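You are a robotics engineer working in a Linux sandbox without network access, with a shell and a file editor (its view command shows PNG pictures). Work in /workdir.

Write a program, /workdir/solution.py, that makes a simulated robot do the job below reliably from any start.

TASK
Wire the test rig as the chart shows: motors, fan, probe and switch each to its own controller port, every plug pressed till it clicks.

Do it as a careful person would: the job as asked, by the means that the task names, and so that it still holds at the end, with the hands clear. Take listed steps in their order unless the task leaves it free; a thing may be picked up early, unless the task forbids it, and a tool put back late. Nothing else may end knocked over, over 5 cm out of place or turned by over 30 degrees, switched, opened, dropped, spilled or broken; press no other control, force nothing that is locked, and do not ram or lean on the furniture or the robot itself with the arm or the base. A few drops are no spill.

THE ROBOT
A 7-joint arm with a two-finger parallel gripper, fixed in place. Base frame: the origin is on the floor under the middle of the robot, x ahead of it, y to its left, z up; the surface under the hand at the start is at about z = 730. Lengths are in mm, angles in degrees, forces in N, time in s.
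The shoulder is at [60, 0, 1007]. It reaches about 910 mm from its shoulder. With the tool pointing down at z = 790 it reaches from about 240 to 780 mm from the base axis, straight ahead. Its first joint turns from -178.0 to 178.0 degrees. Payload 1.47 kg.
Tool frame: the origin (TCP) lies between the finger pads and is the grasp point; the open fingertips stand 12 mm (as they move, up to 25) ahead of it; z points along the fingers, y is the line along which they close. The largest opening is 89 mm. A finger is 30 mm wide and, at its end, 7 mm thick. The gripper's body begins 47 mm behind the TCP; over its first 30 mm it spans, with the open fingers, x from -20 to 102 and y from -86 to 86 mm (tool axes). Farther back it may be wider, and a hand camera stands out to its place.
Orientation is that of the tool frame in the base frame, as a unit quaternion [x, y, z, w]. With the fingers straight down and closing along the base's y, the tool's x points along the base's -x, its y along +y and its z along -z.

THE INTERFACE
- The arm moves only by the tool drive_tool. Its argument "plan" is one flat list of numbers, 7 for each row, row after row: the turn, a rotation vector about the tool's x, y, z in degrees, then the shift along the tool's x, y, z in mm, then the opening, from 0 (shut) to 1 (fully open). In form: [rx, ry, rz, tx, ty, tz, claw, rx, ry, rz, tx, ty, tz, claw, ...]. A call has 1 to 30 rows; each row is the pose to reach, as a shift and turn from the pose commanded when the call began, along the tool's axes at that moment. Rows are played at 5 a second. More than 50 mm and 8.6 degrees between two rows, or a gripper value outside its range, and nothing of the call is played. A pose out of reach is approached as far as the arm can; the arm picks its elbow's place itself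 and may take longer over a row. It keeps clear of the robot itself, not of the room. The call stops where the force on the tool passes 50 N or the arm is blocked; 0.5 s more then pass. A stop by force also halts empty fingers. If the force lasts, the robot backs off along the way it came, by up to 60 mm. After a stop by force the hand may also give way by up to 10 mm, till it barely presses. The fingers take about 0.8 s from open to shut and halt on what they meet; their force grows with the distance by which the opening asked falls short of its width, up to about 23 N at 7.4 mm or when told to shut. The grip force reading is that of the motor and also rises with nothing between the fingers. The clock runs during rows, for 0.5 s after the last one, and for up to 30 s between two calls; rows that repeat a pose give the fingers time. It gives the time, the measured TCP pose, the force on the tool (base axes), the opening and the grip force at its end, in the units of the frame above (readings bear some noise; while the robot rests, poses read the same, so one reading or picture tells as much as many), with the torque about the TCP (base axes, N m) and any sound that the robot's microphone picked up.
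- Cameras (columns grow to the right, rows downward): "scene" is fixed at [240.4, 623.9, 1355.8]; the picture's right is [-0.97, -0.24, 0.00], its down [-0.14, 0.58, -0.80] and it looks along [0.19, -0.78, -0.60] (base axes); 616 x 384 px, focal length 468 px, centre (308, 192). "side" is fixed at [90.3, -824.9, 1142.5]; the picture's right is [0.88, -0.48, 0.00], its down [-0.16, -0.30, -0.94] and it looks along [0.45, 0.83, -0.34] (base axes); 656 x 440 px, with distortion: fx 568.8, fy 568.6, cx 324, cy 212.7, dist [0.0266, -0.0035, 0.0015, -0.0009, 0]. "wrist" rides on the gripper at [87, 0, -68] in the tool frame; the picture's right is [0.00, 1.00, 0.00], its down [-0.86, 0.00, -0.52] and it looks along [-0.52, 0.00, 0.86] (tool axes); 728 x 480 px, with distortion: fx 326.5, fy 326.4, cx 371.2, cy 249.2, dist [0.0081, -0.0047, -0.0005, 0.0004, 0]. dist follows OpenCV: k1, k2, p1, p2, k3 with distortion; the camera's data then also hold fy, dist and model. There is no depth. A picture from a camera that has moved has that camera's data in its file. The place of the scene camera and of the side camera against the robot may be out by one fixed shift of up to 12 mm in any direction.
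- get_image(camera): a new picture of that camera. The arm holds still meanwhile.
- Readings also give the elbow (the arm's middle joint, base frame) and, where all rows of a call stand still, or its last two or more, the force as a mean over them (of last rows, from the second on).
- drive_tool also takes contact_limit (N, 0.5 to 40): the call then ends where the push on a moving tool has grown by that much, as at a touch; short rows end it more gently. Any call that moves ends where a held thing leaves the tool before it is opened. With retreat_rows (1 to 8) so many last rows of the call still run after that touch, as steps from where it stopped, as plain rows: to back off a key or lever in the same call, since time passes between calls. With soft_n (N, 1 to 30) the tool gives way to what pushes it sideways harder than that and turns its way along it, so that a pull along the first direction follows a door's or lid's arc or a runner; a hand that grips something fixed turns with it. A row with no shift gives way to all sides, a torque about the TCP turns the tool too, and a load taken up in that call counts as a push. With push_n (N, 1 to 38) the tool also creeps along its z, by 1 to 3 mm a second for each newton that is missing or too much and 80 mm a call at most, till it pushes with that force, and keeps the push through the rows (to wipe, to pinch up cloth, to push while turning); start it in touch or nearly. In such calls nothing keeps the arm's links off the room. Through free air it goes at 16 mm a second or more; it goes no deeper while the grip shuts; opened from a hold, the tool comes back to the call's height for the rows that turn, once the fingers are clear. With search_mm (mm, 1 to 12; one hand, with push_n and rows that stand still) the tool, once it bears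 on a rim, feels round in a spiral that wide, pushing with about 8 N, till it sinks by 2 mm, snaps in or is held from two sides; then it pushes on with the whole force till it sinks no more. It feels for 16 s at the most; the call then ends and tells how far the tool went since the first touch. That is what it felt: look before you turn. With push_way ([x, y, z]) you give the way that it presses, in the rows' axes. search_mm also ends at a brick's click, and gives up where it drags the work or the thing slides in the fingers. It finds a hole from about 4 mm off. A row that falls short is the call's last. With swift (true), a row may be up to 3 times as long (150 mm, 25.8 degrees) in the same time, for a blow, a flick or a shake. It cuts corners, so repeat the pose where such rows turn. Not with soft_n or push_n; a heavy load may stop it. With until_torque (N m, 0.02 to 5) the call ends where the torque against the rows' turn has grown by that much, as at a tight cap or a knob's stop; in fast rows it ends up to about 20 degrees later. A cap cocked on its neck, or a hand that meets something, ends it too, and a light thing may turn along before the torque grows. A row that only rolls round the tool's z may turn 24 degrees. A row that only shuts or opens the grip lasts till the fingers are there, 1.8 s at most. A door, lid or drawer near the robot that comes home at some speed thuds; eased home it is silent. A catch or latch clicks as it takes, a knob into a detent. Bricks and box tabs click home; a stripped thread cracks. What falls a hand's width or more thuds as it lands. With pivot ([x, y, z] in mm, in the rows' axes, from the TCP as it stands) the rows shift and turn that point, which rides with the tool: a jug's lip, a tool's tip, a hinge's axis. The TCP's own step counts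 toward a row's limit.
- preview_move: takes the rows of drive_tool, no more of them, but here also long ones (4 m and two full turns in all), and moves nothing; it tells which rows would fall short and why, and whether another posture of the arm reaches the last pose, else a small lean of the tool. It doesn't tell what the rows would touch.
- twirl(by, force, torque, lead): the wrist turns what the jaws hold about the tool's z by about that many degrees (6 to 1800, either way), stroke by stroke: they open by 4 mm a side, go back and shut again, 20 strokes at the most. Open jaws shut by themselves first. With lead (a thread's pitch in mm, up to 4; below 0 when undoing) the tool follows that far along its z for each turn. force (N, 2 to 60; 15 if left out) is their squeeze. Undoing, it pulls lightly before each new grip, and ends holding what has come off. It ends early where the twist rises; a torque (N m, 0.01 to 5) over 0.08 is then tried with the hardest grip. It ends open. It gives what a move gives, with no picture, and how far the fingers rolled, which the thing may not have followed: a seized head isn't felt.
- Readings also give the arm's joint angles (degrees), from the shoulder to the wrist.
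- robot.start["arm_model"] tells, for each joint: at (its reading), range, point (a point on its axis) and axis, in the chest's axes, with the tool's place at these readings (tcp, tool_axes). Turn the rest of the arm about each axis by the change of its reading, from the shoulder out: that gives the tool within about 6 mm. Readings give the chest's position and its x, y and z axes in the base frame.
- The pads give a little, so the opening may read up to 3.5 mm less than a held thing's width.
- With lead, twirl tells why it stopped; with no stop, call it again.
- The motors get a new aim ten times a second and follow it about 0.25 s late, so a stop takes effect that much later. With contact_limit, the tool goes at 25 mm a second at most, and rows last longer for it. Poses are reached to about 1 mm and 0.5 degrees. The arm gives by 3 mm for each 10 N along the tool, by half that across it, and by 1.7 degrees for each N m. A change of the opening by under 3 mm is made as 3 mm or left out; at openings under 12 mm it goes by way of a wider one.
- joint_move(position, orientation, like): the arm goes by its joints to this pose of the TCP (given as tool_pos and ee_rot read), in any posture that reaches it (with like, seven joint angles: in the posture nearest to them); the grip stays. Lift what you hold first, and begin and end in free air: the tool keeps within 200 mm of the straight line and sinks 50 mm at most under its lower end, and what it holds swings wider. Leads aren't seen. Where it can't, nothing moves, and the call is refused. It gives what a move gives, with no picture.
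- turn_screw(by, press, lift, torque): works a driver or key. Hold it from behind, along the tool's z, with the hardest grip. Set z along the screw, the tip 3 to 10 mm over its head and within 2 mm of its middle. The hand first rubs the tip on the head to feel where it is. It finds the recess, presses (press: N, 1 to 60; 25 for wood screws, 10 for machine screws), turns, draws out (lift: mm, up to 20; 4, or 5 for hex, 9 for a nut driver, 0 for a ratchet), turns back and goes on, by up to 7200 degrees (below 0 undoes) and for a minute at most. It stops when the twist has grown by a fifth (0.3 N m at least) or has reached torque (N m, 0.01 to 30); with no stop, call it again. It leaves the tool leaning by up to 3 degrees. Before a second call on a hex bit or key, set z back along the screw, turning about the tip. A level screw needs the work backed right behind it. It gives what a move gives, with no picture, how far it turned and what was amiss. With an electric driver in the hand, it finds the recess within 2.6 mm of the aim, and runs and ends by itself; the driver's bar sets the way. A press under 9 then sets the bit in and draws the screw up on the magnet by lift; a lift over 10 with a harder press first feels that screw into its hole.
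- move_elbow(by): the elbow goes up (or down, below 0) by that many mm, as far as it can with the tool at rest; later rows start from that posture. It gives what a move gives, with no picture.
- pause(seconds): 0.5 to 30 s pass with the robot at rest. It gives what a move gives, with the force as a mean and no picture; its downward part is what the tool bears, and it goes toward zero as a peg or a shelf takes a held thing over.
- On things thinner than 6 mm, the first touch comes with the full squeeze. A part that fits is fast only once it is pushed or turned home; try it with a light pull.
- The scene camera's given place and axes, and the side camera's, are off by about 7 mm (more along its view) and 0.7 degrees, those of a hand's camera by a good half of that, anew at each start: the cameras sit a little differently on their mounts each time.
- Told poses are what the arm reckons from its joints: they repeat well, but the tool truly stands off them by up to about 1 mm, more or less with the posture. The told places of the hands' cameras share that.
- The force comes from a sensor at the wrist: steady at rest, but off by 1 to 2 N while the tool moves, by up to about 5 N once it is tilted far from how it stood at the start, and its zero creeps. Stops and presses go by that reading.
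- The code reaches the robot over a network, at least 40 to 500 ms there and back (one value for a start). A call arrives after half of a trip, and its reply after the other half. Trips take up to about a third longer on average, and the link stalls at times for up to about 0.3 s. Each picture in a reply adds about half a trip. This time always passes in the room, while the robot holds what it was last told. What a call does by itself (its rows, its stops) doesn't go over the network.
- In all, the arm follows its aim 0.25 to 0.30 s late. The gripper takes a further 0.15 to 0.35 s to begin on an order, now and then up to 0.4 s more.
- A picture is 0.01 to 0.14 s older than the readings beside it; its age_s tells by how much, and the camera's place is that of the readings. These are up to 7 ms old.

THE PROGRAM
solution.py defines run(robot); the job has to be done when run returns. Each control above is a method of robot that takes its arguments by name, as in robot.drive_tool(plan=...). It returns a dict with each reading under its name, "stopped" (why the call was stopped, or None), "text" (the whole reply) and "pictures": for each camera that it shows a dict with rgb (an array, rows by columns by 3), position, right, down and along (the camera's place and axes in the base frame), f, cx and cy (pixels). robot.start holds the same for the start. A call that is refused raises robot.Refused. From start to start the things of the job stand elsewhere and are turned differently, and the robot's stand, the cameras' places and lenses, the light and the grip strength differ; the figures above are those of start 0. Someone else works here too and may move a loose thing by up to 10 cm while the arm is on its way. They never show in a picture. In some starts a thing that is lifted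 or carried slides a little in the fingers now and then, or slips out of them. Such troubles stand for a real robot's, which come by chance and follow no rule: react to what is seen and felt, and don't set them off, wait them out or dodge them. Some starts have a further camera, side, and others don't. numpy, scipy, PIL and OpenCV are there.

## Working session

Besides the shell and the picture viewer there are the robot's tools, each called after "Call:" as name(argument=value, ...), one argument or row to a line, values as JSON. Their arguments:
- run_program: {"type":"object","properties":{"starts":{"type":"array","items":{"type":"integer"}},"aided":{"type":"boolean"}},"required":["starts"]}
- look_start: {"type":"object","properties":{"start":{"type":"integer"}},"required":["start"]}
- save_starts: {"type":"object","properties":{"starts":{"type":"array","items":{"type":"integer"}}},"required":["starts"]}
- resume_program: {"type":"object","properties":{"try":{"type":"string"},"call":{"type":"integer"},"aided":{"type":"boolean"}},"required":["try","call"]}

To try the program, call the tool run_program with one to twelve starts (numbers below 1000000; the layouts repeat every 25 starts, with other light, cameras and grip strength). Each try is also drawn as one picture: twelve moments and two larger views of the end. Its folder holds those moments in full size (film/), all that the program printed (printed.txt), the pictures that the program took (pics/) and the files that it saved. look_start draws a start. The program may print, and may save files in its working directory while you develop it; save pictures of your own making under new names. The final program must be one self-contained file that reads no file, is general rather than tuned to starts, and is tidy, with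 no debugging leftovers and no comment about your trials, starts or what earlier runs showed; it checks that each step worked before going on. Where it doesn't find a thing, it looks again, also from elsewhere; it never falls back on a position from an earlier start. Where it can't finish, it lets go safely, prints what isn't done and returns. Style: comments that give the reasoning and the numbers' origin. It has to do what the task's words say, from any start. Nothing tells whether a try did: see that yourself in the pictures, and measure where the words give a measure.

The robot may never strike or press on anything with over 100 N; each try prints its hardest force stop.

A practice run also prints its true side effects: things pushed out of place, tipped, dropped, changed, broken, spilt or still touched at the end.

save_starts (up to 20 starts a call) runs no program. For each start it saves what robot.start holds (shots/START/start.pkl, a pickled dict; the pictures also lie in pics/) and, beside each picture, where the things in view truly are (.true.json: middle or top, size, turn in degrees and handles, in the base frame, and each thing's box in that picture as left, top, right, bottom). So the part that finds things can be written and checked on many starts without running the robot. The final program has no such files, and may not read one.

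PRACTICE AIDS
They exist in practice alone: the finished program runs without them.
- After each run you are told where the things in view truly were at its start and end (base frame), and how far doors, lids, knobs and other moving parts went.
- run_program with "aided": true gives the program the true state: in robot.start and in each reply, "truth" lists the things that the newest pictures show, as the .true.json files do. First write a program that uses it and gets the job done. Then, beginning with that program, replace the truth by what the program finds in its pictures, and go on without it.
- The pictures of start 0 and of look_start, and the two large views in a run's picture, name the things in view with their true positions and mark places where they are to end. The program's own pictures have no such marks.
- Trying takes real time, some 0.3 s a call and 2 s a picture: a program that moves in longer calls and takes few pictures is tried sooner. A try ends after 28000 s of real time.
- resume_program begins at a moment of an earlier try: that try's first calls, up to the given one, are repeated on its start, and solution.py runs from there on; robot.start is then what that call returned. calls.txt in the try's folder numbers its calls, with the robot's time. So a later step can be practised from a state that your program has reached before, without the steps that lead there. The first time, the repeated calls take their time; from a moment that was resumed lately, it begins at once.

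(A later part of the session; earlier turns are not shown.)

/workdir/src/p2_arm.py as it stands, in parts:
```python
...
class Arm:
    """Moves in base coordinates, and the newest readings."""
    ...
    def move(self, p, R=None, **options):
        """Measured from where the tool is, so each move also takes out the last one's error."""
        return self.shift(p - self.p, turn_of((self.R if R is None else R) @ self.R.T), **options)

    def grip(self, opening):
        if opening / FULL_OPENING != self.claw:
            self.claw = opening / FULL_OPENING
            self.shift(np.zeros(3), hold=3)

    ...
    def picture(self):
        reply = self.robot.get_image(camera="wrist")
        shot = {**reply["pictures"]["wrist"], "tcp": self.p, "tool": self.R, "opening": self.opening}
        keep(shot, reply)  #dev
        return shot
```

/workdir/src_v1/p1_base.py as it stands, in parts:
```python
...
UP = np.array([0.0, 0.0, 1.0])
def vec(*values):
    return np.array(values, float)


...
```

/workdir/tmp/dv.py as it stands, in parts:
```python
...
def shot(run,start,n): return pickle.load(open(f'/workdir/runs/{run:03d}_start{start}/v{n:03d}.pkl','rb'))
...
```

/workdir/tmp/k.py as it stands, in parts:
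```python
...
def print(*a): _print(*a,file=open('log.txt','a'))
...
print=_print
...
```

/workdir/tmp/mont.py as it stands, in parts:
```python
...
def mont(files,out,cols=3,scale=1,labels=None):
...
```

```bash
cd /workdir; cat src/p3_rig.py src/p4_plug.py src/dev.py build.py; cat tmp/dv.py tmp/fake.py tmp/t3.py tmp/t2.py; cat lg.sh ctx.sh ed.py
```

```text
# ---------------------------------------------------------------- pictures

class View:
    """A picture with its camera, corrected by the calibrated mount error."""

    def __init__(self, picture, mount=np.zeros(6), gain=np.ones(3)):
        self.picture = picture
        self.rgb = picture["rgb"].astype(np.float32) * gain.astype(np.float32)
        # Only white is light in all three channels; the log cancels shadows.
        self.light = np.log(self.rgb.min(2) + 20)
        self.slopes = [gaussian_filter(self.rgb.min(2), 0.8, order=order) for order in ((0, 1), (1, 0))]
        self.f = vec(picture["f"], picture.get("fy", picture["f"]))
        self.centre = vec(picture["cx"], picture["cy"])
        self.dist = np.array(picture.get("dist", np.zeros(5)), float)
        told = np.c_[picture["right"], picture["down"], picture["along"]]
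        self.told = Rotation.from_matrix(told).as_matrix()
        self.set_mount(mount)

    def set_mount(self, mount):
        self.position = self.picture["position"] + self.told @ mount[:3]
        self.R = self.told @ turn(mount[3:])

    def project(self, points):
        q = (points - self.position) @ self.R
        depth = np.maximum(q[..., 2], 1.0)
        # The lens model only holds near the picture, so far points are clipped.
        x, y = np.clip(q[..., 0] / depth, -2, 2), np.clip(q[..., 1] / depth, -2, 2)
        k1, k2, p1, p2, k3 = self.dist
        r2 = x * x + y * y
        k = 1 + r2 * (k1 + r2 * (k2 + r2 * k3))
        xd = x * k + 2 * p1 * x * y + p2 * (r2 + 2 * x * x)
        yd = y * k + p1 * (r2 + 2 * y * y) + 2 * p2 * x * y
        return np.stack([xd, yd], -1) * self.f + self.centre

    def ray(self, pixel):
        K = np.array([[self.f[0], 0, self.centre[0]], [0, self.f[1], self.centre[1]], [0, 0, 1]])
        x, y = cv2.undistortPoints(np.array(pixel, float).reshape(1, 1, 2), K, self.dist).ravel()
        return unit(self.R @ vec(x, y, 1))

    def at_height(self, pixel, z):
        ray = self.ray(pixel)
        return self.position + ray * (z - self.position[2]) / ray[2]

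    def clear(self, uv, margin=6):
        """Pixels inside the picture that the fingers do not hide. Their outline
        was read off pictures; the linkage flares out from row 385 on."""
        u, v = uv[..., 0], uv[..., 1]
        h, w = self.rgb.shape[:2]
        opening = self.picture["opening"]
        aside = abs(u - self.project(self.picture["tcp"])[0])
        fingers = (v > 272) & (aside > 1.15 * opening - 4) & (aside < 62 + 1.3 * (opening + np.maximum(0, v - 385)))
        return (u > margin) & (u < w - margin) & (v > margin) & (v < h - margin) & ~fingers

    def plan(self, image, xs, ys, z):
        """The image as a plan of the level z: rows follow xs, columns ys."""
        # The map is smooth, so every eighth cell is projected and the rest interpolated.
        X, Y = np.meshgrid(*(c[0] + (c[1] - c[0]) * np.arange(-0.5 - 4, len(c) + 12, 8) for c in (xs, ys)), indexing="ij")
        uv = self.project(np.stack([X, Y, np.full(X.shape, z)], -1)).astype(np.float32)
        uv = cv2.resize(uv, None, fx=8, fy=8)[8:8 + len(xs), 8:8 + len(ys)]
        plan = cv2.remap(image, uv[..., 0], uv[..., 1], cv2.INTER_LINEAR, borderMode=cv2.BORDER_REPLICATE)
        return plan, self.clear(uv, 1)

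    def edges(self, points, lighter, face, reach, slide=0):
        """Where edges on a face with that normal lie in the picture, within reach
        pixels: which were found, their pixels and their normals. The whole pattern
        may first slide, so that no single edge locks onto lettering."""
        uv = self.project(points)
        tangent = self.project(points + 0.1 * np.cross(face, lighter)) - uv
        normal = tangent[:, ::-1] * [1, -1] / (np.linalg.norm(tangent, axis=1)[:, None] + 1e-9)
        normal *= np.sign(((self.project(points + 0.1 * lighter) - uv) * normal).sum(1))[:, None]
        index = np.flatnonzero(self.clear(uv, 4 + slide) & ((points - self.position) @ self.R[:, 2] > 30))
        uv, normal = uv[index], normal[index]

        def slope(at):
            return sample(self.slopes[0], at) * normal[:, 0] + sample(self.slopes[1], at) * normal[:, 1]

        shifts = np.mgrid[-slide:slide + 1, -slide:slide + 1].reshape(2, -1).T
        uv = uv + shifts[slope(uv + shifts[:, None]).sum(1).argmax()]
        steps = np.arange(-reach - 0.5, reach + 0.51, 0.25)
        profile = slope(uv + steps[:, None, None] * normal)
        peak, place = profile.max(0), profile.argmax(0)
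        # A parabola through the peak and its neighbours a pixel to either side.
        before, at, after = (slope(uv + (steps[place] + k)[:, None] * normal) for k in (-1, 0, 1))
        offset = steps[place] + np.clip((after - before) / (2 * np.maximum(2 * at - before - after, 1e-6)), -0.5, 0.5)
        good = (place > 0) & (place < len(steps) - 1) & (peak > 5)
        return index[good], (uv + offset[:, None] * normal)[good], normal[good]


def sample(image, uv):
    flat = np.asarray(uv, np.float32).reshape(-1, uv.shape[-2] if uv.ndim > 2 else 1, 2)
    values = cv2.remap(image, flat, None, cv2.INTER_LINEAR, borderMode=cv2.BORDER_REPLICATE) if flat.size else flat[..., 0]
    return values.reshape(uv.shape[:-1] + image.shape[2:])


def robust_fit(errors, x, scale, rounds):
    """Gauss-Newton steps in which errors well over scale count for little. The last
    len(x) errors are the prior's, which always count."""
    for _ in range(rounds):
        error = errors(x)
        J = np.array([errors(x + 0.01 * step) - error for step in np.eye(len(x))]).T / 0.01
        for k in range(4):
            left = error + J @ change if k else error
            weight = 1 / (1 + (left / max(scale, np.median(abs(left)))) ** 2)
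            weight[-len(x):] = 1
            change = -np.linalg.solve(J.T @ (J * weight[:, None]), J.T @ (error * weight))
        x = x + change
    return x


# ---------------------------------------------------------------- the rig

def rig_marks():
    """Level rectangles on the rig: x, y, z, length in x and in y, and +1 where
    they are lighter than their surroundings (labels, rims), -1 for mouths."""
    marks = []
    for colour, port, socket in WIRING.values():
        mouth = NOSE_WIDTH[colour] + 1
        marks += [(-22, port[1], CONTROLLER_TOP + 0.2, 10.3, 29.2, 1),
                  (79, socket[1], PLATE_TOP + 0.1, 20.3, 48.3, 1),
                  (0, port[1], port[2] - 0.2, 16.1, 18.2, 1),
                  (0, port[1], port[2] + 0.2, 7, mouth, -1),
                  (socket[0], socket[1], socket[2] + 0.2, 7, mouth, -1)]
    return np.array(marks)


def rig_edges():
    """Points on the marks' edges, with the direction to the lighter side."""
    points, lighter = [], []
    for x, y, z, lx, ly, sign in rig_marks():
        for out, length, half in ((vec(1, 0, 0), ly, lx / 2), (vec(0, 1, 0), lx, ly / 2)):
            for t in np.linspace(-0.35, 0.35, max(3, int(length / 3))):
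                for side in (-1, 1):
                    points.append(vec(x, y, z) + side * half * out + t * length * out[[1, 0, 2]])
                    lighter.append(-sign * side * out)
    return np.array(points), np.array(lighter)


EDGE_POINTS, EDGE_LIGHTER = rig_edges()


class Rig:
    """The rig's place: x, y, z of its origin and its yaw."""

    def __init__(self, x, y, z, yaw):
        self.origin, self.yaw = vec(x, y, z), yaw
        self.R = turn([0, 0, self.yaw])

    def world(self, points):
        return np.asarray(points, float) @ self.R.T + self.origin

    def local(self, points):
        return (points - self.origin) @ self.R

    def support(self, points):
        """Height of the bench, plate or controller under these points."""
        x, y, _ = np.moveaxis(self.local(points), -1, 0)
        return BENCH_Z + np.select([(abs(x + 7) < 26) & (abs(y) < 100), (abs(x - 65) < 115) & (abs(y) < 172)],
                                   [CONTROLLER_TOP, PLATE_TOP])

    def plan_axes(self):
        """Base x and y of a plan with 1 mm cells that takes in the leads' reach."""
        return self.origin[0] + np.arange(-340, 360.0), self.origin[1] + np.arange(-520, 440.0)


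def find_rig(view):
    """Coarse place of the rig, or None. The purple controller with its white
    marks is matched together with the row of device labels, since the chart
    shows a purple bar too."""
    r, g, b = np.moveaxis(view.rgb + 8, 2, 0)
    purple = np.clip(((b - g) / b - 0.1) * 3, 0, 1) * (r > 0.9 * g)
    xs, ys = np.arange(150, 950, 2.0), np.arange(-550, 550, 2.0)
    top, seen = view.plan(purple.astype(np.float32), xs, ys, BENCH_Z + CONTROLLER_TOP)
    low, _ = view.plan(view.light, xs, ys, BENCH_Z + PLATE_TOP)
    # A trace of texture keeps blank areas from correlating with anything.
    noise = np.random.default_rng(0).normal(0, 0.05, top.shape).astype(np.float32)
    top, low = top * seen + noise, low + noise
    grid = np.stack(np.meshgrid(np.arange(-44, 45, 2.0), np.arange(-180, 181, 2.0), indexing="ij"), -1)
    best = (0.8, None)      # two correlations; a true match sums to over 1.1
    for yaw in np.arange(-20, 20.1, 2):
        q = grid @ turn([0, 0, yaw])[:2, :2]
        box = (abs(q[..., 0] + 7) < 26) & (abs(q[..., 1]) < 101)
        labels = np.zeros_like(box)
        for x, y, z, lx, ly, sign in rig_marks():
            on_plate = z < PLATE_TOP + 1
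            inside = (abs(q[..., 0] - (0 if on_plate else x)) < lx / 2) & (abs(q[..., 1] - y) < ly / 2)
            if on_plate:
                labels |= inside
            elif x <= 0:
                box &= ~inside
        a = cv2.matchTemplate(top, box.astype(np.float32), cv2.TM_CCOEFF_NORMED)
        b = cv2.matchTemplate(low, labels.astype(np.float32), cv2.TM_CCOEFF_NORMED)
        shift = np.round(79 / 2 * heading(yaw)[:2]).astype(int)
        score = a + np.roll(cv2.dilate(b, np.ones((3, 3))), -shift, (0, 1))
        i, j = np.unravel_index(score.argmax(), score.shape)
        if score[i, j] > best[0]:
            best = (score[i, j], Rig(xs[i] + 44, ys[j] + 180, BENCH_Z, yaw))
    return best[1]


def measure_edges(view, rig, slide):
    return view.edges(rig.world(EDGE_POINTS), EDGE_LIGHTER @ rig.R.T, UP, 2.5, slide)


def edge_errors(view, rig, edges):
    index, uv, normal = edges
    return ((view.project(rig.world(EDGE_POINTS[index])) - uv) * normal).sum(1)


def calibrate(views, rig):
    """Fit the rig's place on the bench and the camera's mount error to views from
    different sides. Returns both and the median edge error in pixels."""
    start = np.r_[rig.origin[:2], rig.yaw, np.zeros(6)]
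    # Weak priors: the mount is told to about 4 mm and 0.4 degrees.
    spread = vec(50, 50, 10, 4, 4, 4, 0.5, 0.5, 0.5)
    x = start.copy()
    for slide in (12, 6, 1):
        found = [measure_edges(view, Rig(*x[:2], BENCH_Z, x[2]), slide) for view in views]

        def errors(x):
            for view in views:
                view.set_mount(x[3:])
            return np.concatenate([edge_errors(view, Rig(*x[:2], BENCH_Z, x[2]), edges)
                                   for view, edges in zip(views, found)] + [(x - start) / spread])

        x = least_squares(errors, x, loss="soft_l1", f_scale=0.3, max_nfev=20).x
        error = errors(x)
    return Rig(*x[:2], BENCH_Z, x[2]), x[3:], np.median(abs(error)) if len(error) > 150 * len(views) else np.inf


def rig_offset(view, rig):
    """How far off the rig seems from this posture: the arm's own error there."""
    x = np.zeros(3)
    for slide in (4, 0):
        found = measure_edges(view, Rig(*rig.origin + x, rig.yaw), slide)
        x = least_squares(lambda x: np.r_[edge_errors(view, Rig(*rig.origin + x, rig.yaw), found), x / 1.5],
                          x, loss="cauchy", f_scale=0.4, max_nfev=15).x
    met = (abs(edge_errors(view, Rig(*rig.origin + x, rig.yaw), found)) < 0.6).sum()
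    log("   rig offset", x.round(2).tolist(), met, len(found[0]))  #dev
    return x if met > 50 and np.linalg.norm(x) < 4 else np.zeros(3)


def white_balance(view, rig):
    """Channel gains that make the device labels neutral."""
    points = np.array([(79 + dx, socket[1] + dy, PLATE_TOP) for _, _, socket in WIRING.values()
                       for dx in range(-8, 9, 2) for dy in range(-22, 23, 2)])
    uv = view.project(rig.world(points))
    uv = uv[view.clear(uv)]
    rgb = np.stack([sample(view.rgb[..., c], uv) for c in range(3)], 1)
    white = np.median(rgb[rgb.sum(1) >= np.percentile(rgb.sum(1), 60)], 0)
    return white.mean() / white


# ---------------------------------------------------------------- the plugs

# How much a lead's colour darkens red, green and blue against the plug's white.
DARKENING = {"black": vec(1, 1, 1), "red": vec(0.25, 1, 1), "blue": vec(1, 0.75, 0.3), "yellow": vec(0.05, 0.2, 1)}
BAND_EDGES = ((-9.5, 1), (-13.5, -1))       # along the plug frame's x, and the way to the white

# Spots on and around a plug's upper face: x and y in the plug frame. They keep
# near the middle line, since the band of a rolled plug looks slanted.
SPOTS = {
    "front": [(-6, -2), (-6, 2), (-3, -2.5), (-3, 2.5), (0, 0), (3, 0)],
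    "band": [(-11.5, -1.5), (-11.5, 1.5)],
    "back": [(-15, -2), (-15, 2)],
    "left": [(-6, 12), (-2, 12), (4, 11)],
    "right": [(-6, -12), (-2, -12), (4, -11)],
    "ahead": [(12, -2), (12, 2)],
    "cable": [(x, y) for x in (-21, -25, -29) for y in (-2, 0, 2)],
    "flanks": [(x, y) for y in (-7, 7) for x in (-25, -29)],
}
BELOW_TOP = {"cable": 5, "flanks": 5}


def likeness(light):
    """How much the lightness at the SPOTS (first index) looks like a plug, 0 to 1:
    an even white head that stands out all round, a dark band, white, a cable."""
    front, band = light["front"].min(0), light["band"].max(0)
    cable = light["cable"].reshape(3, 3, -1).min(1).max(0)
    terms = [(front - band) / 0.35,
             (light["back"].mean(0) - band + 0.08) / 0.22,
             (light["flanks"].reshape(2, 2, -1).mean(1).max(0) - cable) / 0.3,
             (front - light["front"].max(0) + 0.5) / 0.25]
    terms += [(front - light[side].mean(0) + 0.08) / 0.28 for side in ("left", "right", "ahead")]
    terms = np.clip(terms, 0.02, 1)
    return np.sqrt(terms[:4].prod(0) * terms[4:].mean(0) * np.sqrt(terms[4:].min(0)))


class Plug:
    """A plug's colour, shoulder point and axes."""

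    def __init__(self, colour, p, axes):
        self.colour, self.p, self.axes, self.score = colour, p, axes, 0.0
        self.yaw = bearing(axes[:, 0])
        self.dip = -np.degrees(np.arcsin(axes[2, 0]))
        self.middle = self.point(-BODY_LENGTH / 2, 0, 0)
        # Past the diagonal of its section, shutting fingers roll it onto its narrow side.
        self.on_side = abs(axes[2, 1]) * BODY_WIDTH > abs(axes[2, 2]) * BODY_HEIGHT

    def point(self, *local):
        return self.p + self.axes @ vec(*local)

    def moved(self, shift, turned=(0, 0, 0)):
        """Shifted and turned in the base frame."""
        return Plug(self.colour, self.p + shift, turn(turned) @ self.axes)

    def slid(self, along):
< truncated lines 309-359 >
...nonzero(seen & light & (top > np.median(top[seen])) & (top > np.log(brightest + 20) - 0.3))
    best, best_yaw = np.zeros(top.size, np.float32), np.zeros(top.size)
    for yaw in range(0, 360, 10):
        light = {}
        for part, spots in SPOTS.items():
            steps = np.round(np.array(spots) @ plug_axes(yaw)[:2, :2].T).astype(int) @ (len(ys), 1)
            light[part] = plans[BELOW_TOP.get(part, 0)][steps[:, None] + cells]
        score = likeness(light)
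        better = score > best[cells]
        best[cells[better]], best_yaw[cells[better]] = score[better], yaw
    best = cv2.GaussianBlur(best.reshape(top.shape), (0, 0), 0.7)
    peaks = np.argwhere((best > 0.3) & (best == cv2.dilate(best, np.ones((11, 11)))))
    return [(best[i, j], vec(xs[i], ys[j], z), best_yaw[i * len(ys) + j]) for i, j in peaks]


def plug_edges(plug):
    """Points on the edges of the one or two faces that are turned up, the ways to their
    lighter sides, and their faces' normals. Other faces, in shade, match the wood."""
    body, nose = vec(0, BODY_WIDTH, BODY_HEIGHT) / 2, vec(0, NOSE_WIDTH[plug.colour], 6) / 2
    ahead, rows = vec(1, 0, 0), []
    for face in (vec(0, 0, 1), vec(0, 1, 0), vec(0, 0, -1), vec(0, -1, 0)):
        if plug.axes[2] @ face < 0.3:
            continue
        across = np.cross(face, ahead)
        marks = [(x, t, body, way * ahead) for x, way in BAND_EDGES for t in np.linspace(-0.7, 0.7, 6)]
        marks += [(-BODY_LENGTH, t, body, ahead) for t in (-0.7, -0.5, 0.5, 0.7)]
        marks += [(NOSE_LENGTH, t, nose, -ahead) for t in np.linspace(-0.6, 0.6, 4)]
        for side in (-1, 1):
            if side * plug.axes[2] @ across < 0.3:
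                marks += [(x, side, body, -side * across) for x in np.linspace(-8, -1.5, 6)]
                marks += [(x, side, nose, -side * across) for x in np.linspace(2.5, 5.5, 3)]
        rows += [(x * ahead + (face + t * across) * size, lighter, face) for x, t, size, lighter in marks]
    return np.array(rows).swapaxes(0, 1)


def fit_plug(views, plug, spread):
    """Fit the plug's edges to the views. spread: how far it may be off ahead, aside and up,
    and in roll, dip and yaw. Its score becomes the share of edge points that are met."""
    level, x = plug_axes(plug.yaw), np.zeros(6)

    def posed(x):
        return plug.moved(level @ x[:3], level @ x[3:])

    for reach, slide in ((2, 2.5), (1.5, 0), (1.2, 0)):
        now = posed(x)
        points, lighter, faces = plug_edges(now)
        found, visible = [], 0
        for view in views:
            toward = view.position - now.p
            facing = faces @ now.axes.T @ unit(toward) > 0.25
            P, across, normals = now.p + points[facing] @ now.axes.T, lighter[facing] @ now.axes.T, faces[facing] @ now.axes.T
            index, uv, normal = view.edges(P, across, normals, reach, int(slide * view.f[0] / np.linalg.norm(toward)))
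            found.append((view, points[facing][index], uv, normal))
            visible += view.clear(view.project(P), 4).sum()

        def errors(x):
            at = posed(x)
            return np.concatenate([((view.project(at.p + local @ at.axes.T) - uv) * normal).sum(1)
                                   for view, local, uv, normal in found] + [x / spread])

        x = robust_fit(errors, x, 0.5, 3)
    fitted = posed(x)
    fitted.score = (abs(errors(x)[:-6]) < 0.7).sum() / max(visible, 20)
    return fitted


def fit_rolled(views, middle, yaw, dip, spread):
    """The best fit over all rolls: a twisted cable leaves a plug lying on any edge."""
    best, colour = None, colour_of(views, Plug(None, middle, plug_axes(yaw, dip)).slid(BODY_LENGTH / 2))
    for roll in (0, 90, 30, -30, 60, -60):
        plug = fit_plug(views, Plug(colour, middle, plug_axes(yaw, dip, roll)).slid(BODY_LENGTH / 2), spread)
        if best is None or plug.score > best.score + 0.03:
            best = plug
        if best.score > 0.9 or (roll == 90 and best.score < 0.45):
            break
    best.colour = colour_of(views, best)
    return best


def place_plug(views, view, top, yaw, rig):
    """The plug that one view shows at top, with its height from the other views; None
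    if they do not bear it out. If no other shows it, it lies on what is under it."""
    axes, ray = plug_axes(yaw), top - view.position
    tops = top + np.outer(BENCH_Z + np.arange(8.0, 70) - top[2], ray / ray[2])
    scores, seen = np.array([likeness_at(other, tops, axes) for other in views]).swapaxes(0, 1)
    afloat = abs(tops[:, 2] - BODY_HEIGHT - rig.support(tops))
    merit = gaussian_filter(((scores - 0.3) * seen).sum(0), 1.5) - np.minimum(0.03 * afloat, 0.3)
    k = merit.argmax()
    showing = [other for other, ok in zip(views, seen[:, k] * (scores[:, k] > 0.15)) if ok]
    if merit[k] < 0.2 or not showing:
        return None
    spread = vec(6, 6, 6, 40, 40, 40) if len(showing) > 1 else vec(6, 6, 1, 30, 4, 40)
    middle = tops[k] - axes @ vec(BODY_LENGTH, 0, BODY_HEIGHT) / 2
    plug = fit_rolled(showing, middle, yaw, 0, spread)
    plug.views = len(showing)  #dev
    return plug if plug.score > 0.7 else None


def find_plugs(views, rig):
    """All loose plugs in the views. Among the devices and their labels too much looks like one."""
    xs, ys = rig.plan_axes()
    spots = [(*spot, view) for view in views for spot in spot_plugs(view, xs[:-110], ys, BENCH_Z + BODY_HEIGHT)]
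    spots = [spot for spot in spots for x, y, _ in [rig.local(spot[1])] if x < 66 or abs(y) > 175]
    plugs = []
    for _, top, yaw, view in sorted(spots, key=lambda spot: -spot[0])[:70]:
        ray = unit(top - view.position)
        if all(np.linalg.norm(np.cross(ray, plug.p + 5 * UP - top)) > 9 for plug in plugs):
            plug = place_plug(views, view, top, yaw, rig)
            if plug and all(np.linalg.norm(plug.middle - other.middle) > 9 for other in plugs):
                plugs.append(plug)
    return plugs


def refind_plug(view, plug):
    """The plug in one close view, at the height it is known to have; None if it is gone."""
    xs, ys = (c + np.arange(-65, 65.0) for c in plug.p[:2])
    spots = spot_plugs(view, xs, ys, plug.middle[2] + BODY_HEIGHT / 2)
    for _, top, yaw in sorted(spots, key=lambda spot: np.linalg.norm(spot[1] - plug.p) / spot[0])[:4]:
        if abs(wrap(yaw - plug.yaw)) < 45 and np.linalg.norm(top - plug.p) < 30:
            middle = top - plug_axes(yaw) @ vec(BODY_LENGTH, 0, BODY_HEIGHT) / 2
            found = fit_rolled([view], middle, yaw, plug.dip, vec(6, 6, 0.3, 30, 3, 40))
            log("  refind", found, (found.middle - plug.middle) @ plug_axes(plug.yaw))  #dev
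            if found.colour == plug.colour and found.score > 0.55:
                return found
    return None


def band_place(view, face, nose, side, reach):
    """How far along the nose from face, a point on a held plug's near face, its shoulder
    is; None if no plug shows. In the hand's shade only the band stays distinct."""
    step = 0.1
    along = np.arange(-BODY_LENGTH - reach, reach, step) + 0.5
    points = face + along[:, None, None] * nose + np.linspace(-3.5, 3.5, 8)[:, None] * side
    profile = np.median(sample(view.light, view.project(points)), 1)
    body = along[:int((BODY_LENGTH - 2) / step)] + reach
    pattern = gaussian_filter(1.0 - ((body > BAND_EDGES[1][0]) & (body < BAND_EDGES[0][0])), 0.5 / step)
    windows = np.lib.stride_tricks.sliding_window_view(profile, len(body))
    windows = windows - windows.mean(1, keepdims=True)
    # Correlation; the added grain keeps a blank stretch from matching.
    match = windows @ unit(pattern - pattern.mean()) / np.sqrt((windows ** 2 + 0.03 ** 2).sum(1))
    log("   band", round(match.argmax() * step - reach, 1), round(match.max(), 2))  #dev
    return match.argmax() * step - reach if match.max() > 0.7 else None


# ---------------------------------------------------------------- the cables

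def bench_maps(views, rig):
    """Two plans of the bench: how much each cell looks like black cable, and its
    distance from anything that is not bare, seen wood."""
    black, odd, count = 0, 0, 0
    for view in views:
        plan, seen = view.plan(view.rgb, *rig.plan_axes(), BENCH_Z + 2)
        # Coloured cables are bright in one channel at least; black ones in none.
        ridge = cv2.morphologyEx(np.log(plan.max(2) + 20), cv2.MORPH_BLACKHAT, np.ones((9, 9)))
        light = cv2.GaussianBlur(np.log(plan.min(2) + 20), (0, 0), 1)
        marked = abs(light - cv2.blur(light, (21, 21))) > 0.2
        wood = cv2.blur(plan[..., 0] - 1.15 * plan[..., 2], (5, 5)) > 0
        black, odd, count = black + seen * np.minimum(ridge / 0.5, 1), odd + seen * (marked | ~wood), count + seen
    bare = (count > 0) & (odd < 0.5 * count)
    return (np.where(count > 0, black / np.maximum(count, 1), 0.6),
            cv2.distanceTransform(bare.astype(np.uint8), cv2.DIST_L2, 3))


def on_plan(plan, rig, points):
    xs, ys = rig.plan_axes()
    return map_coordinates(plan, [points[..., 0] - xs[0], points[..., 1] - ys[0]], order=1)


def other_end(plug, others, black, rig):
    """The plug at the other end of a black lead that lies flat, or None. A beam of
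    gently bending tracks follows the cable for the lead's length."""
    step, bends = 4.0, vec(-18, -9, -3, 0, 3, 9, 18)
    at, way, score = plug.point(-22, 0, 0)[None, :2], vec(plug.yaw + 180), vec(0)
    best = (0.62, None)     # least mean blackness along a true track
    for k in range(1, int((LEAD_LENGTH + 15) / step)):
        way = (way[:, None] + bends).ravel()
        at = np.repeat(at, len(bends), 0) + step * np.c_[np.cos(np.radians(way)), np.sin(np.radians(way))]
        score = (score[:, None] - (bends / 35) ** 2).ravel() + on_plan(black, rig, at)
        order = np.argsort(-score)
        cells = np.round(at[order] / 2) @ (1e6, 1e3) + np.round(way[order] % 360 / 12)
        kept = order[np.sort(np.unique(cells, return_index=True)[1])[:500]]
        at, way, score = at[kept], way[kept], score[kept]
        for other in others if k * step > LEAD_LENGTH - 50 else []:
            arrived = (np.linalg.norm(at - other.point(-24, 0, 0)[:2], axis=1) < 5) & (abs(wrap(way - other.yaw)) < 45)
            if other is not plug and arrived.any() and score[arrived].max() / k > best[0]:
                best = (score[arrived].max() / k, other)
    log("   trace", plug, best)  #dev
    return best[1]


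import pickle, time
np.set_printoptions(suppress=True, linewidth=220, precision=1)
_SHOTS = [0]
def log(*a):
    print(*a, file=open('log.txt', 'a'))
def keep(shot, reply):
    _SHOTS[0] += 1
    shot['n'] = _SHOTS[0]
    pickle.dump({**shot, 'truth': reply.get('truth')}, open('v%03d.pkl' % _SHOTS[0], 'wb'))
    log('PIC', _SHOTS[0])
import sys,re,glob
# usage: build.py final | build.py [extra.py ...]
parts=sorted(glob.glob('/workdir/src/p[0-9]*.py'))
src=[open(p).read() for p in parts]
if sys.argv[1:]==['final']:
    s=''.join(l for l in ''.join(src).splitlines(True) if not l.rstrip().endswith('#dev'))
else:
    s=src[0]+open('/workdir/src/dev.py').read()+''.join(src[1:])+''.join('\n\n'+open(f).read() for f in sys.argv[1:])
open('/workdir/solution.py','w').write(s)
compile(s,'solution.py','exec');print(len(s.splitlines()),'lines')
import glob,pickle,time,sys,os
exec(''.join(open(p).read() for p in sorted(glob.glob('/workdir/src/p[0-9]*.py'))))
from mont import *
np.set_printoptions(suppress=True,linewidth=200,precision=1)
def log(*a): pass
def shot(run,start,n): return pickle.load(open(f'/workdir/runs/{run:03d}_start{start}/v{n:03d}.pkl','rb'))
def calib(run,s):
    V=[View(shot(run,s,k)) for k in range(1,6)]; rig,m,e=calibrate(V,calibrate(V[:1],find_rig(V[0]))[0]); return rig,m,white_balance(V[0],rig)
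from dv import *
class Fake:
    class Refused(Exception): pass
    def __init__(s,n): s.start=pickle.load(open(f'/workdir/shots/{n}/start.pkl','rb'))
def job_for(run,s,last,C):
    j=Job(Fake(s%25)); j.rig,j.mount,j.gain=C[s]
    V=[View(shot(run,s,n),j.mount,j.gain) for n in range(last-4,last+1)]
    j.plugs=find_plugs(V,j.rig); j.black,j.room=bench_maps(V,j.rig); j.arm.q=NEUTRAL.copy(); return j
from dv import *
C=pickle.load(open('cal16.pkl','rb'))
def overviews(run,s):
    L=open(f'/workdir/runs/{run:03d}_start{s}/log.txt').read().splitlines(); out=[];last=0;prev=''
    for l in L:
        if l.startswith('PIC '): last=int(l.split()[1])
        if l.startswith('  plug') and prev.startswith('PIC'): out.append(last)
        prev=l
    return out
if __name__=='__main__':
  for s in (2,4,8,11):
    rig,m,g=C[s]
    for last in overviews(16,s)[::3]:
        V=[View(shot(16,s,n),m,g) for n in range(last-4,last+1)]
        t=time.time();sp=[spot_plugs(v,*rig.plan_axes(),740) for v in V];t1=time.time()-t
        t=time.time();P=find_plugs(V,rig)
        print(s,last,[len(x) for x in sp],'%.1f %.1f'%(t1,time.time()-t),''.join(sorted(p.colour[2] for p in P)),'min %.2f'%min(p.score for p in P),[p for p in P if p.axes[2,2]<0.97 or abs(p.middle[2]-735)>2.5][:3])
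from dv import *
def calib6(run,s):
    V=[View(shot(run,s,k)) for k in range(1,7)]; rig,m,e=calibrate(V,calibrate(V[:1],find_rig(V[0]))[0]); return rig,m,white_balance(V[0],rig)
C={s:calib6(16,s) for s in (2,4,8,11)}
pickle.dump(C,open('cal16.pkl','wb'))
rig,m,g=C[2]
V=[View(shot(16,2,n),m,g) for n in range(30,35)]
L=[]
for v in V:
    t=time.time();sp=spot_plugs(v,*rig.plan_axes(),740);print(round(time.time()-t,2),[(round(a,2),b[:2].round().tolist(),c) for a,b,c in sp if np.linalg.norm(b[:2]-[505,-60])<40])
def crop(V,P,r=30,f=5):
    u,v=V.project(P).astype(int); im=V.picture['rgb']
    im=cv2.copyMakeBorder(im,r,r,r,r,cv2.BORDER_CONSTANT); return cv2.resize(im[v:v+2*r,u:u+2*r],(300,300),interpolation=cv2.INTER_CUBIC)
P=vec(505,-55,738)
L=[crop(V[k],P) for k in (0,1,2,4)]+[crop(View(shot(16,2,45),m,g),P,50)]
L+=[crop(View(shot(16,2,46),m,g),P,80)]
rig,m,g=C[8]
L+=[crop(View(shot(16,8,n),m,g),vec(413,188,738),80) for n in (13,14)]
rig,m,g=C[4]
L+=[crop(View(shot(16,4,n),m,g),vec(425,-256,738),60) for n in (45,64)]
mont(L,'a.png',cols=5)
#!/bin/bash
# usage: lg.sh RUN [pattern] : brief log of every start of a run
for d in /workdir/runs/$1_start*; do echo "== $(basename $d)"; grep -E "${2:-^(rig|LAY|PICK|SEATED|TROUBLE|refused|travel . -[0-9][0-9]|  grip)}" $d/log.txt | uniq | cut -c1-${3:-150} | head -${4:-40}; done
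#!/bin/bash
# usage: ctx.sh RUN START pattern : events with the number of the last picture and line number
grep -n -E "^(PIC |$3)" runs/$1_start$2/log.txt | awk '/:PIC /{p=$2; next} {print "pic" p, $0}' | cut -c1-${4:-110}
def sub(f,a,b,n=1):
    p='/workdir/src/'+f+'.py'
    import glob; p=glob.glob('/workdir/src/'+f+'*.py')[0]
    s=open(p).read(); assert s.count(a)>=1,(f,a[:60]); assert n==0 or s.count(a)==n,(f,a[:60],s.count(a))
    open(p,'w').write(s.replace(a,b))
def between(f,a,b,new):
    import glob; p=glob.glob('/workdir/src/'+f+'*.py')[0]
    s=open(p).read(); i=s.index(a); j=s.index(b,i) if b else len(s)
    open(p,'w').write(s[:i]+new+s[j:])
```

Call:
resume_program(
  try="017_start4",
  call=508,
)

```text
start 4: the program ran to its end; ended at 971 s after 18 calls; force stops 0; side effects: none; picture: runs/019_start4/film.png
truly, at the start (base frame, mm): black motor lead middle [632.0, 277.0, 732.0]; motor lead plug middle [522.0, 305.0, 735.0], turned -93.0 degrees; motor lead plug middle [520.0, 261.0, 735.0], turned -93.0 degrees; red fan lead middle [335.0, -12.0, 732.0]; fan lead plug middle [332.0, 200.0, 735.0], turned -179.0 degrees; fan lead plug middle [339.0, -223.0, 735.0], turned 1.0 degrees; black motor lead middle [383.0, 10.0, 732.0]; motor lead plug middle [384.0, 221.0, 735.0], turned 180.0 degrees; motor lead plug middle [382.0, -202.0, 735.0], turned 0.0 degrees; blue probe lead middle [440.0, -16.0, 732.0]; probe lead plug middle [462.0, 195.0, 735.0], turned 174.0 degrees; probe lead plug middle [418.0, -226.0, 735.0], turned -6.0 degrees; black motor lead middle [621.0, -215.0, 732.0]; motor lead plug middle [510.0, -193.0, 735.0], turned -90.0 degrees; motor lead plug middle [510.0, -237.0, 735.0], turned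 -90.0 degrees; yellow switch lead middle [416.0, 67.0, 732.0]
truly, at the end (base frame, mm): black motor lead middle [632.0, 277.0, 732.0]; motor lead plug middle [522.0, 305.0, 735.0], turned -93.0 degrees; motor lead plug middle [520.0, 261.0, 735.0], turned -93.0 degrees; red fan lead middle [665.0, 39.0, 832.0]; fan lead plug middle [670.0, 119.0, 772.0], turned -90.0 degrees; fan lead plug middle [548.0, 19.0, 779.0], turned -90.0 degrees; black motor lead middle [664.0, 80.0, 844.0]; motor lead plug middle [670.0, 175.0, 799.0], turned -90.0 degrees; motor lead plug middle [548.0, 51.0, 777.0], turned -90.0 degrees; blue probe lead middle [663.0, 12.0, 793.0]; probe lead plug middle [669.0, 7.0, 772.0], turned -90.0 degrees; probe lead plug middle [548.0, -45.0, 778.0], turned -90.0 degrees; black motor lead middle [503.0, -63.0, 774.0]; motor lead plug middle [369.0, -170.0, 736.0], turned 120.0 degrees; motor lead plug middle [548.0, 83.0, 778.0], turned -90.0 degrees; yellow switch lead middle [670.0, -41.0, 832.0]
330 [-0.2  0.6  0.8] None
350 [-0.1  0.5  0.7] None
365 [0.1 0.4 0.7] None
380 [0.2 0.7 0.4] None
390 [0.3 0.9 0.8] None
400 [0.4 1.3 0.5] None
[ 383.  -180.   868.7] [ 383.7 -179.9    0. ]
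```

```bash
cd /workdir/tmp; python -c "
from dv import *
import glob
print(sorted(glob.glob('/workdir/runs/019_start4/*.pkl')))
mont([shot(19,4,n)['rgb'] for n in (1,2,3)],'a.png',cols=2)
"; sed -n 50,112p ../src/p4_plug.py; cat mont.py
```

```text
['/workdir/runs/019_start4/v001.pkl', '/workdir/runs/019_start4/v002.pkl', '/workdir/runs/019_start4/v003.pkl']
        return self.p + self.axes @ vec(*local)

    def moved(self, shift, turned=(0, 0, 0)):
        """Shifted and turned in the base frame."""
        return Plug(self.colour, self.p + shift, turn(turned) @ self.axes)

    def slid(self, along):
        return self.moved(along * self.axes[:, 0])

    def seen_from(self, p, R):
        """The same plug in the frame that has this origin and these axes."""
        return Plug(self.colour, (self.p - p) @ R, R.T @ self.axes)

    def carried_by(self, p, R):
        return Plug(self.colour, p + R @ self.p, R @ self.axes)

    def __repr__(self):  #dev
        roll = (np.degrees(np.arctan2(self.axes[2, 1], self.axes[2, 2])) + 90) % 180 - 90  #dev
        return f"<{self.colour} {self.middle} y{self.yaw:.0f} d{self.dip:.0f} r{roll:.0f} s{self.score:.2f}>"  #dev


def spot_pixels(view, tops, axes, part):
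    """Pixels of one part's spots for plugs whose upper faces end at tops."""
    spots = np.array([(x, y, -BELOW_TOP.get(part, 0)) for x, y in SPOTS[part]], float)
    return view.project((spots @ axes.T)[:, None] + tops)


def likeness_at(view, tops, axes):
    """Likeness of plugs at these places, and whether the view shows them."""
    pixels = {part: spot_pixels(view, tops, axes, part) for part in SPOTS}
    seen = view.clear(np.concatenate([pixels[part] for part in ("front", "band", "cable")]), 1).all(0)
    return likeness({part: sample(view.light, uv) for part, uv in pixels.items()}), seen


def colour_of(views, plug):
    """From how the band and the cable's thick end darken the white of the head."""
    darkening = np.zeros(3)
    for view in views:
        toward = unit(view.position - plug.p) @ plug.axes * vec(0, 1, 1)
        near = toward / max(abs(toward[1:]) / vec(BODY_WIDTH, BODY_HEIGHT) * 2)
        points = np.array([near + (x, 0, 0) for x in (-6, -4, -12, -11)] + [(x, 0, 0) for x in (-20, -22, -24)])
        rgb = sample(view.rgb, view.project(plug.p + points @ plug.axes.T))
        darkening += (1 - rgb[2:] / (rgb[:2].mean(0) + 1)).sum(0)
    return max(DARKENING, key=lambda colour: darkening @ unit(DARKENING[colour]))


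def spot_plugs(view, xs, ys, z):
    """Likely plugs on a plan of the level z with 1 mm cells: likeness, top, yaw."""
    plans = {}
    for below in (0, 5):
        plan, seen = view.plan(view.light, xs, ys, z - below)
        plans[below] = cv2.GaussianBlur(plan, (0, 0), 0.5).ravel()
    top = plans[0].reshape(seen.shape)
    seen[:32] = seen[-32:] = seen[:, :32] = seen[:, -32:] = False
    # Only white cells, lighter than the bench and with no colour, are worth the test.
    brightest = view.plan(view.rgb, xs, ys, z)[0].max(2)
    light = cv2.erode(top, np.ones((3, 3))) > np.minimum(cv2.blur(top, (61, 61)), np.median(top[seen]) + 0.3) + 0.08
    cells = np.flatnonzero(seen & light & (top > np.median(top[seen])) & (top > np.log(brightest + 20) - 0.3))
    best, best_yaw = np.zeros(top.size, np.float32), np.zeros(top.size)
    for yaw in range(0, 360, 10):
        light = {}
        for part, spots in SPOTS.items():
            steps = np.round(np.array(spots) @ plug_axes(yaw)[:2, :2].T).astype(int) @ (len(ys), 1)
import sys,numpy as np
from PIL import Image, ImageDraw
def mont(files,out,cols=3,scale=1,labels=None):
    ims=[Image.open(f).convert('RGB') if isinstance(f,str) else Image.fromarray(f) for f in files]
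    w=max(i.width for i in ims);h=max(i.height for i in ims)
    rows=(len(ims)+cols-1)//cols
    M=Image.new('RGB',(w*cols,h*rows))
    for k,i in enumerate(ims):
        if labels: ImageDraw.Draw(i).text((3,3),str(labels[k]),fill=(255,255,0))
        M.paste(i,(k%cols*w,k//cols*h))
    if scale!=1: M=M.resize((int(M.width*scale),int(M.height*scale)),Image.LANCZOS)
    M.save(out)
```

View /workdir/tmp/a.png

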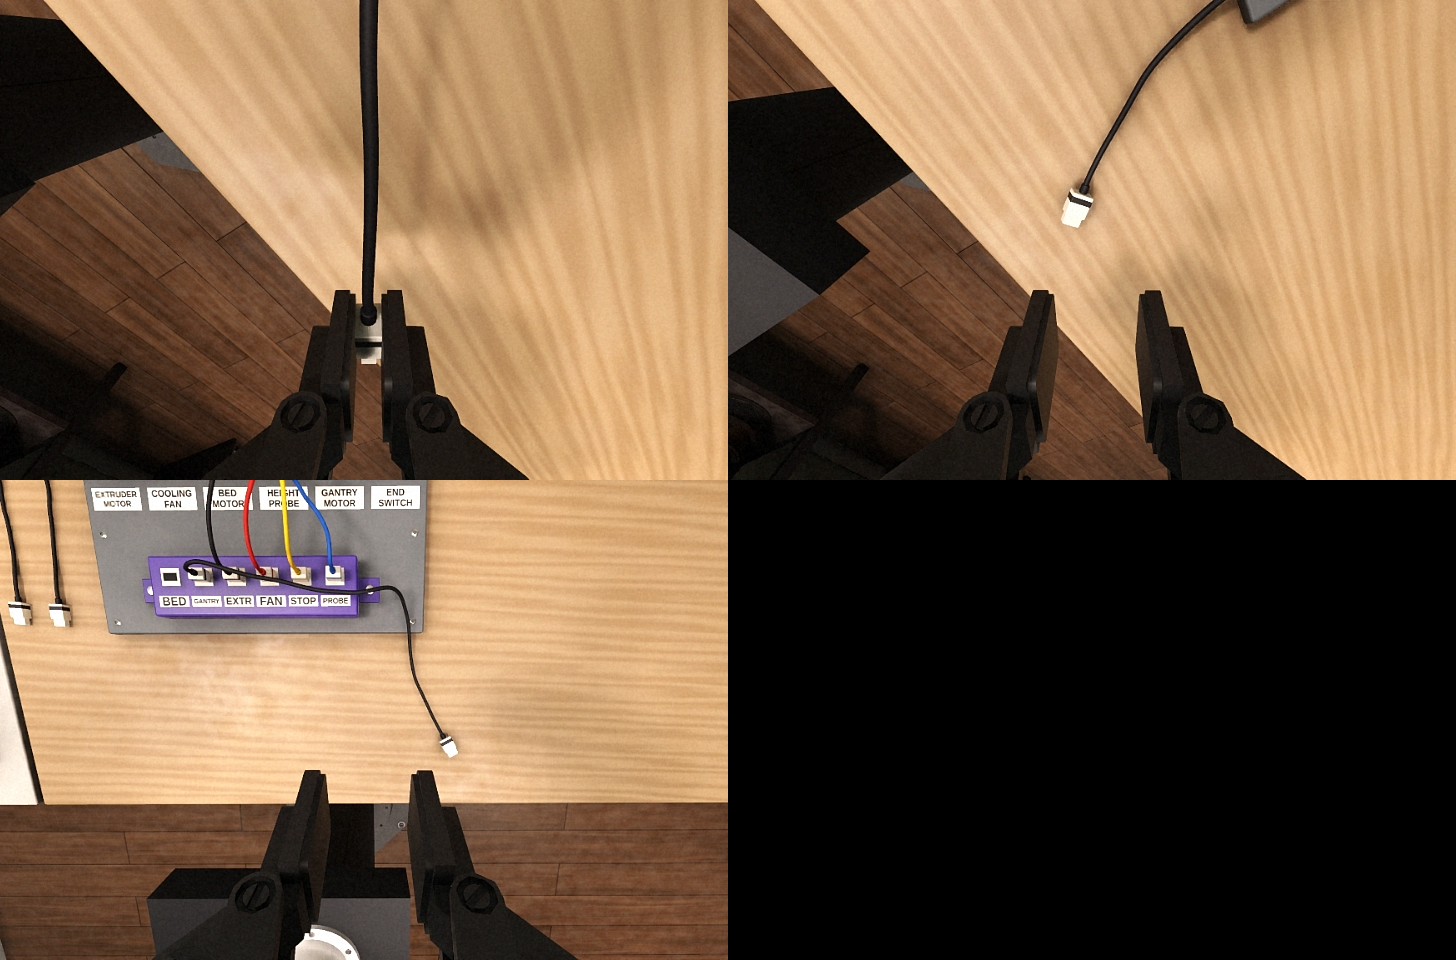

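```bash
cd /workdir; grep -n -E " t1(3[5-9]|4[0-9]|5[0-2]) " runs/017_start11/log.txt | cut -c1-150; awk 'NR>=60 && NR<=100' runs/017_start11/calls.txt | cut -c1-130 | grep -E " 1(3[5-9]|4[0-9]|5[0-2])\." ; head -3 runs/017_start11/calls.txt | cut -c1-200
```

```text
149:   t136 [ 323.3 -244.   865. ] F [-0.6  1.  -0.1] op 30.0 q [ 65  59 -80 138   1  58 108]  
152:   t138 [ 323.3 -243.3  815.9] F [-0.1  0.7  0.2] op 30.0 q [ 61  62 -72 138   5  52 111]  
153:   t140 [ 321.8 -242.7  773.8] F [-0.6  0.8  0.5] op 30.0 q [ 57  65 -65 136   7  49 114]  
156:   t142 [ 322.4 -243.   761.9] F [-1.1  0.8  0.4] op 30.0 q [ 58  66 -63 139   8  44 114]  
157:   t144 [ 322.5 -242.8  754.8] F [-0.1  0.6  0.7] op 30.0 q [ 57  66 -62 138   8  44 114]  stopped in row 7: the force on the tool changed by
158:   t144 [ 322.6 -242.7  754.9] F [-0.2  1.2  0.5] op 30.0 q [ 57  66 -62 138   8  44 114]  
159:   t146 [ 322.7 -242.7  755. ] F [-0.3  0.8  0.3] op 16.5 q [ 57  66 -62 138   8  44 114]  
161:   t148 [ 322.7 -242.7  755. ] F [-0.2  0.8  0. ] op 30.0 q [ 57  66 -62 138   8  44 114]  
162:   t152 [ 322.3 -242.4  840. ] F [-0.4  1.   0. ] op 30.4 q [ 66  60 -76 141   3  51 108]  
83 136.5 s joint_move
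84 136.6 s get_image
85 138.0 s drive_tool
86 140.4 s drive_tool
87 140.5 s get_image
88 141.8 s drive_tool
89 143.7 s drive_tool
90 144.5 s drive_tool
91 146.4 s drive_tool
92 148.2 s drive_tool
93 152.2 s drive_tool
1 2.4 s drive_tool
2 5.8 s joint_move
3 5.9 s get_image
```

```bash
cd /workdir; cat > e11.py <<'E'
def run(robot):
    arm = Arm(robot)
    arm.claw = 0
    p, R = arm.p.copy(), arm.R.copy()
    arm.picture()
    for up in (2.5, 4):
        arm.grip(24)
        arm.move(p + up * UP, R, hold=1)
        arm.grip(0)
        print('up', up, arm.p - p, arm.opening)
        for k in range(7):
            arm.move(vec(*p[:2], arm.p[2] - 2), R, hold=1)
            print(arm.p - p, arm.force, arm.opening)
            if arm.force[2] > 26 or arm.opening < 14.8: break
        arm.picture()
        arm.move(p + 1 * UP, R, hold=2)
        print('after', arm.p - p, arm.force, arm.opening)
        arm.picture()
E
python build.py e11.py
```

```text
1366 lines
```

Call:
resume_program(
  try="017_start11",
  call=91,
)

```text
start 11: the program ran to its end; ended at 160 s after 15 calls; force stops 0; side effects: lead probe a is still touched; picture: runs/020_start11/film.png
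truly, at the start (base frame, mm): black motor lead middle [572.0, 252.0, 732.0]; motor lead plug middle [469.0, 300.0, 735.0], turned -103.0 degrees; motor lead plug middle [459.0, 257.0, 735.0], turned -103.0 degrees; red fan lead middle [353.0, -65.0, 732.0]; fan lead plug middle [344.0, 147.0, 735.0], turned -175.0 degrees; fan lead plug middle [356.0, -276.0, 735.0], turned 1.0 degrees; black motor lead middle [304.0, 66.0, 732.0]; motor lead plug middle [287.0, 278.0, 735.0], turned -175.0 degrees; motor lead plug middle [327.0, -145.0, 735.0], turned 8.0 degrees; blue probe lead middle [420.0, 19.0, 732.0]; probe lead plug middle [420.0, 231.0, 735.0], turned -180.0 degrees; probe lead plug middle [420.0, -192.0, 735.0], turned 0.0 degrees; black motor lead middle [706.0, -201.0, 732.0]; motor lead plug middle [603.0, -168.0, 735.0], turned -95.0 degrees; motor lead plug middle [599.0, -211.0, 735.0], turned -95.0 degrees; yellow switch lead middle [330.0, -18.0, 735.0]
truly, at the end (base frame, mm): black motor lead middle [572.0, 252.0, 732.0]; motor lead plug middle [469.0, 300.0, 735.0], turned -103.0 degrees; motor lead plug middle [459.0, 257.0, 735.0], turned -103.0 degrees; red fan lead middle [353.0, -65.0, 732.0]; fan lead plug middle [344.0, 147.0, 735.0], turned -175.0 degrees; fan lead plug middle [356.0, -276.0, 735.0], turned 1.0 degrees; black motor lead middle [304.0, 66.0, 732.0]; motor lead plug middle [287.0, 278.0, 735.0], turned -175.0 degrees; motor lead plug middle [327.0, -145.0, 735.0], turned 8.0 degrees; blue probe lead middle [421.0, -95.0, 758.0]; probe lead plug middle [313.0, -257.0, 735.0], turned -38.0 degrees; probe lead plug middle [499.0, -45.0, 778.0], turned -90.0 degrees; black motor lead middle [706.0, -201.0, 732.0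]; motor lead plug middle [603.0, -168.0, 735.0], turned -95.0 degrees; motor lead plug middle [599.0, -211.0, 735.0], turned -95.0 degrees; yellow switch lead middle [330.0, -18.0, 735.0]
up 2.5 [-0.1  0.1  3.1] 16.5
[-0.1  0.2  1.2] [-0.3  1.   0.9] 14.5
after [-0.2  0.1  1.2] [-0.3  0.9  0.8] 14.5
up 4 [-0.2  0.   4.2] 13.9
[0.8 0.  3.6] [-0.5  1.1  3.4] 13.9
after [ 0.8 -0.2  3.3] [0.3 2.3 7.9] 13.9
```

```bash
cd /workdir
for s in 2 3 4 6 8 11; do echo == $s; grep "^  plug" runs/017_start$s/log.txt | python -c "
import sys,re
seen=[]
for l in sys.stdin:
    m=re.match(r'  plug <(\w+) \[(.*?)\] y(\S+) d(\S+) r(\S+) s(\S+)> \[(.*?)\] (\d)',l)
    x,y,z=map(float,m[7].split())
    if (x>-80 and abs(y)<200) or z>11 or abs(float(m[4]))>14:
        if all(abs(x-a)+abs(y-b)>12 for a,b in seen):
            seen.append((x,y)); print(m[1],round(x),round(y),round(z),'y',m[3],'d',m[4],'r',m[5],'s',m[6],m[8])
"; done
```

```text
== 2
yellow 38 -194 9 y -36 d 13 r 33 s 0.86 2
yellow -54 186 4 y 85 d 3 r -1 s 1.00 2
black 7 185 4 y -150 d 0 r 1 s 0.95 3
black -100 213 8 y 146 d 21 r 5 s 0.95 2
black -61 196 5 y 157 d 2 r -75 s 0.71 1
== 3
black -78 137 5 y 101 d 2 r -0 s 1.00 4
black -61 148 5 y 78 d 1 r -1 s 1.00 3
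red 138 -174 5 y -100 d -1 r -14 s 0.75 1
black -31 -195 5 y 132 d 3 r -0 s 0.96 3
black -31 -181 10 y -138 d 22 r -56 s 0.92 2
black 0 187 5 y -133 d 0 r 0 s 0.94 3
== 4
blue -96 181 7 y 114 d 17 r -13 s 0.88 2
black -56 -183 10 y -134 d 15 r -62 s 0.98 2
== 6
black -10 197 4 y 177 d -0 r 1 s 1.00 1
black -81 12 8 y 119 d 23 r -0 s 1.00 3
black 118 -195 6 y -45 d 15 r 3 s 0.79 2
black -71 167 4 y -156 d -0 r 1 s 0.92 3
== 8
black 43 196 4 y 179 d 0 r -3 s 0.96 3
red -47 48 16 y 57 d 1 r -1 s 0.79 5
blue -78 -171 7 y -78 d 1 r 87 s 0.92 3
red -12 -47 48 y -51 d 1 r -63 s 0.82 2
red -192 -159 10 y 140 d -20 r -53 s 0.84 2
red 7 -64 44 y -34 d -0 r 7 s 0.84 1
black -98 251 15 y -151 d -4 r -4 s 0.97 2
black 1 186 4 y -137 d 2 r 1 s 0.93 3
black -8 -184 13 y -120 d 14 r 46 s 0.80 2
black 5 -183 12 y -117 d 12 r 31 s 0.89 2
black -124 -59 9 y -151 d 15 r 89 s 0.89 3
black -20 -74 40 y -100 d -9 r 15 s 0.72 2
== 11
blue -78 195 4 y 90 d 2 r 3 s 1.00 2
black -73 165 8 y 147 d 15 r -4 s 0.87 2
black 104 -183 8 y -39 d 17 r 14 s 0.82 2
```

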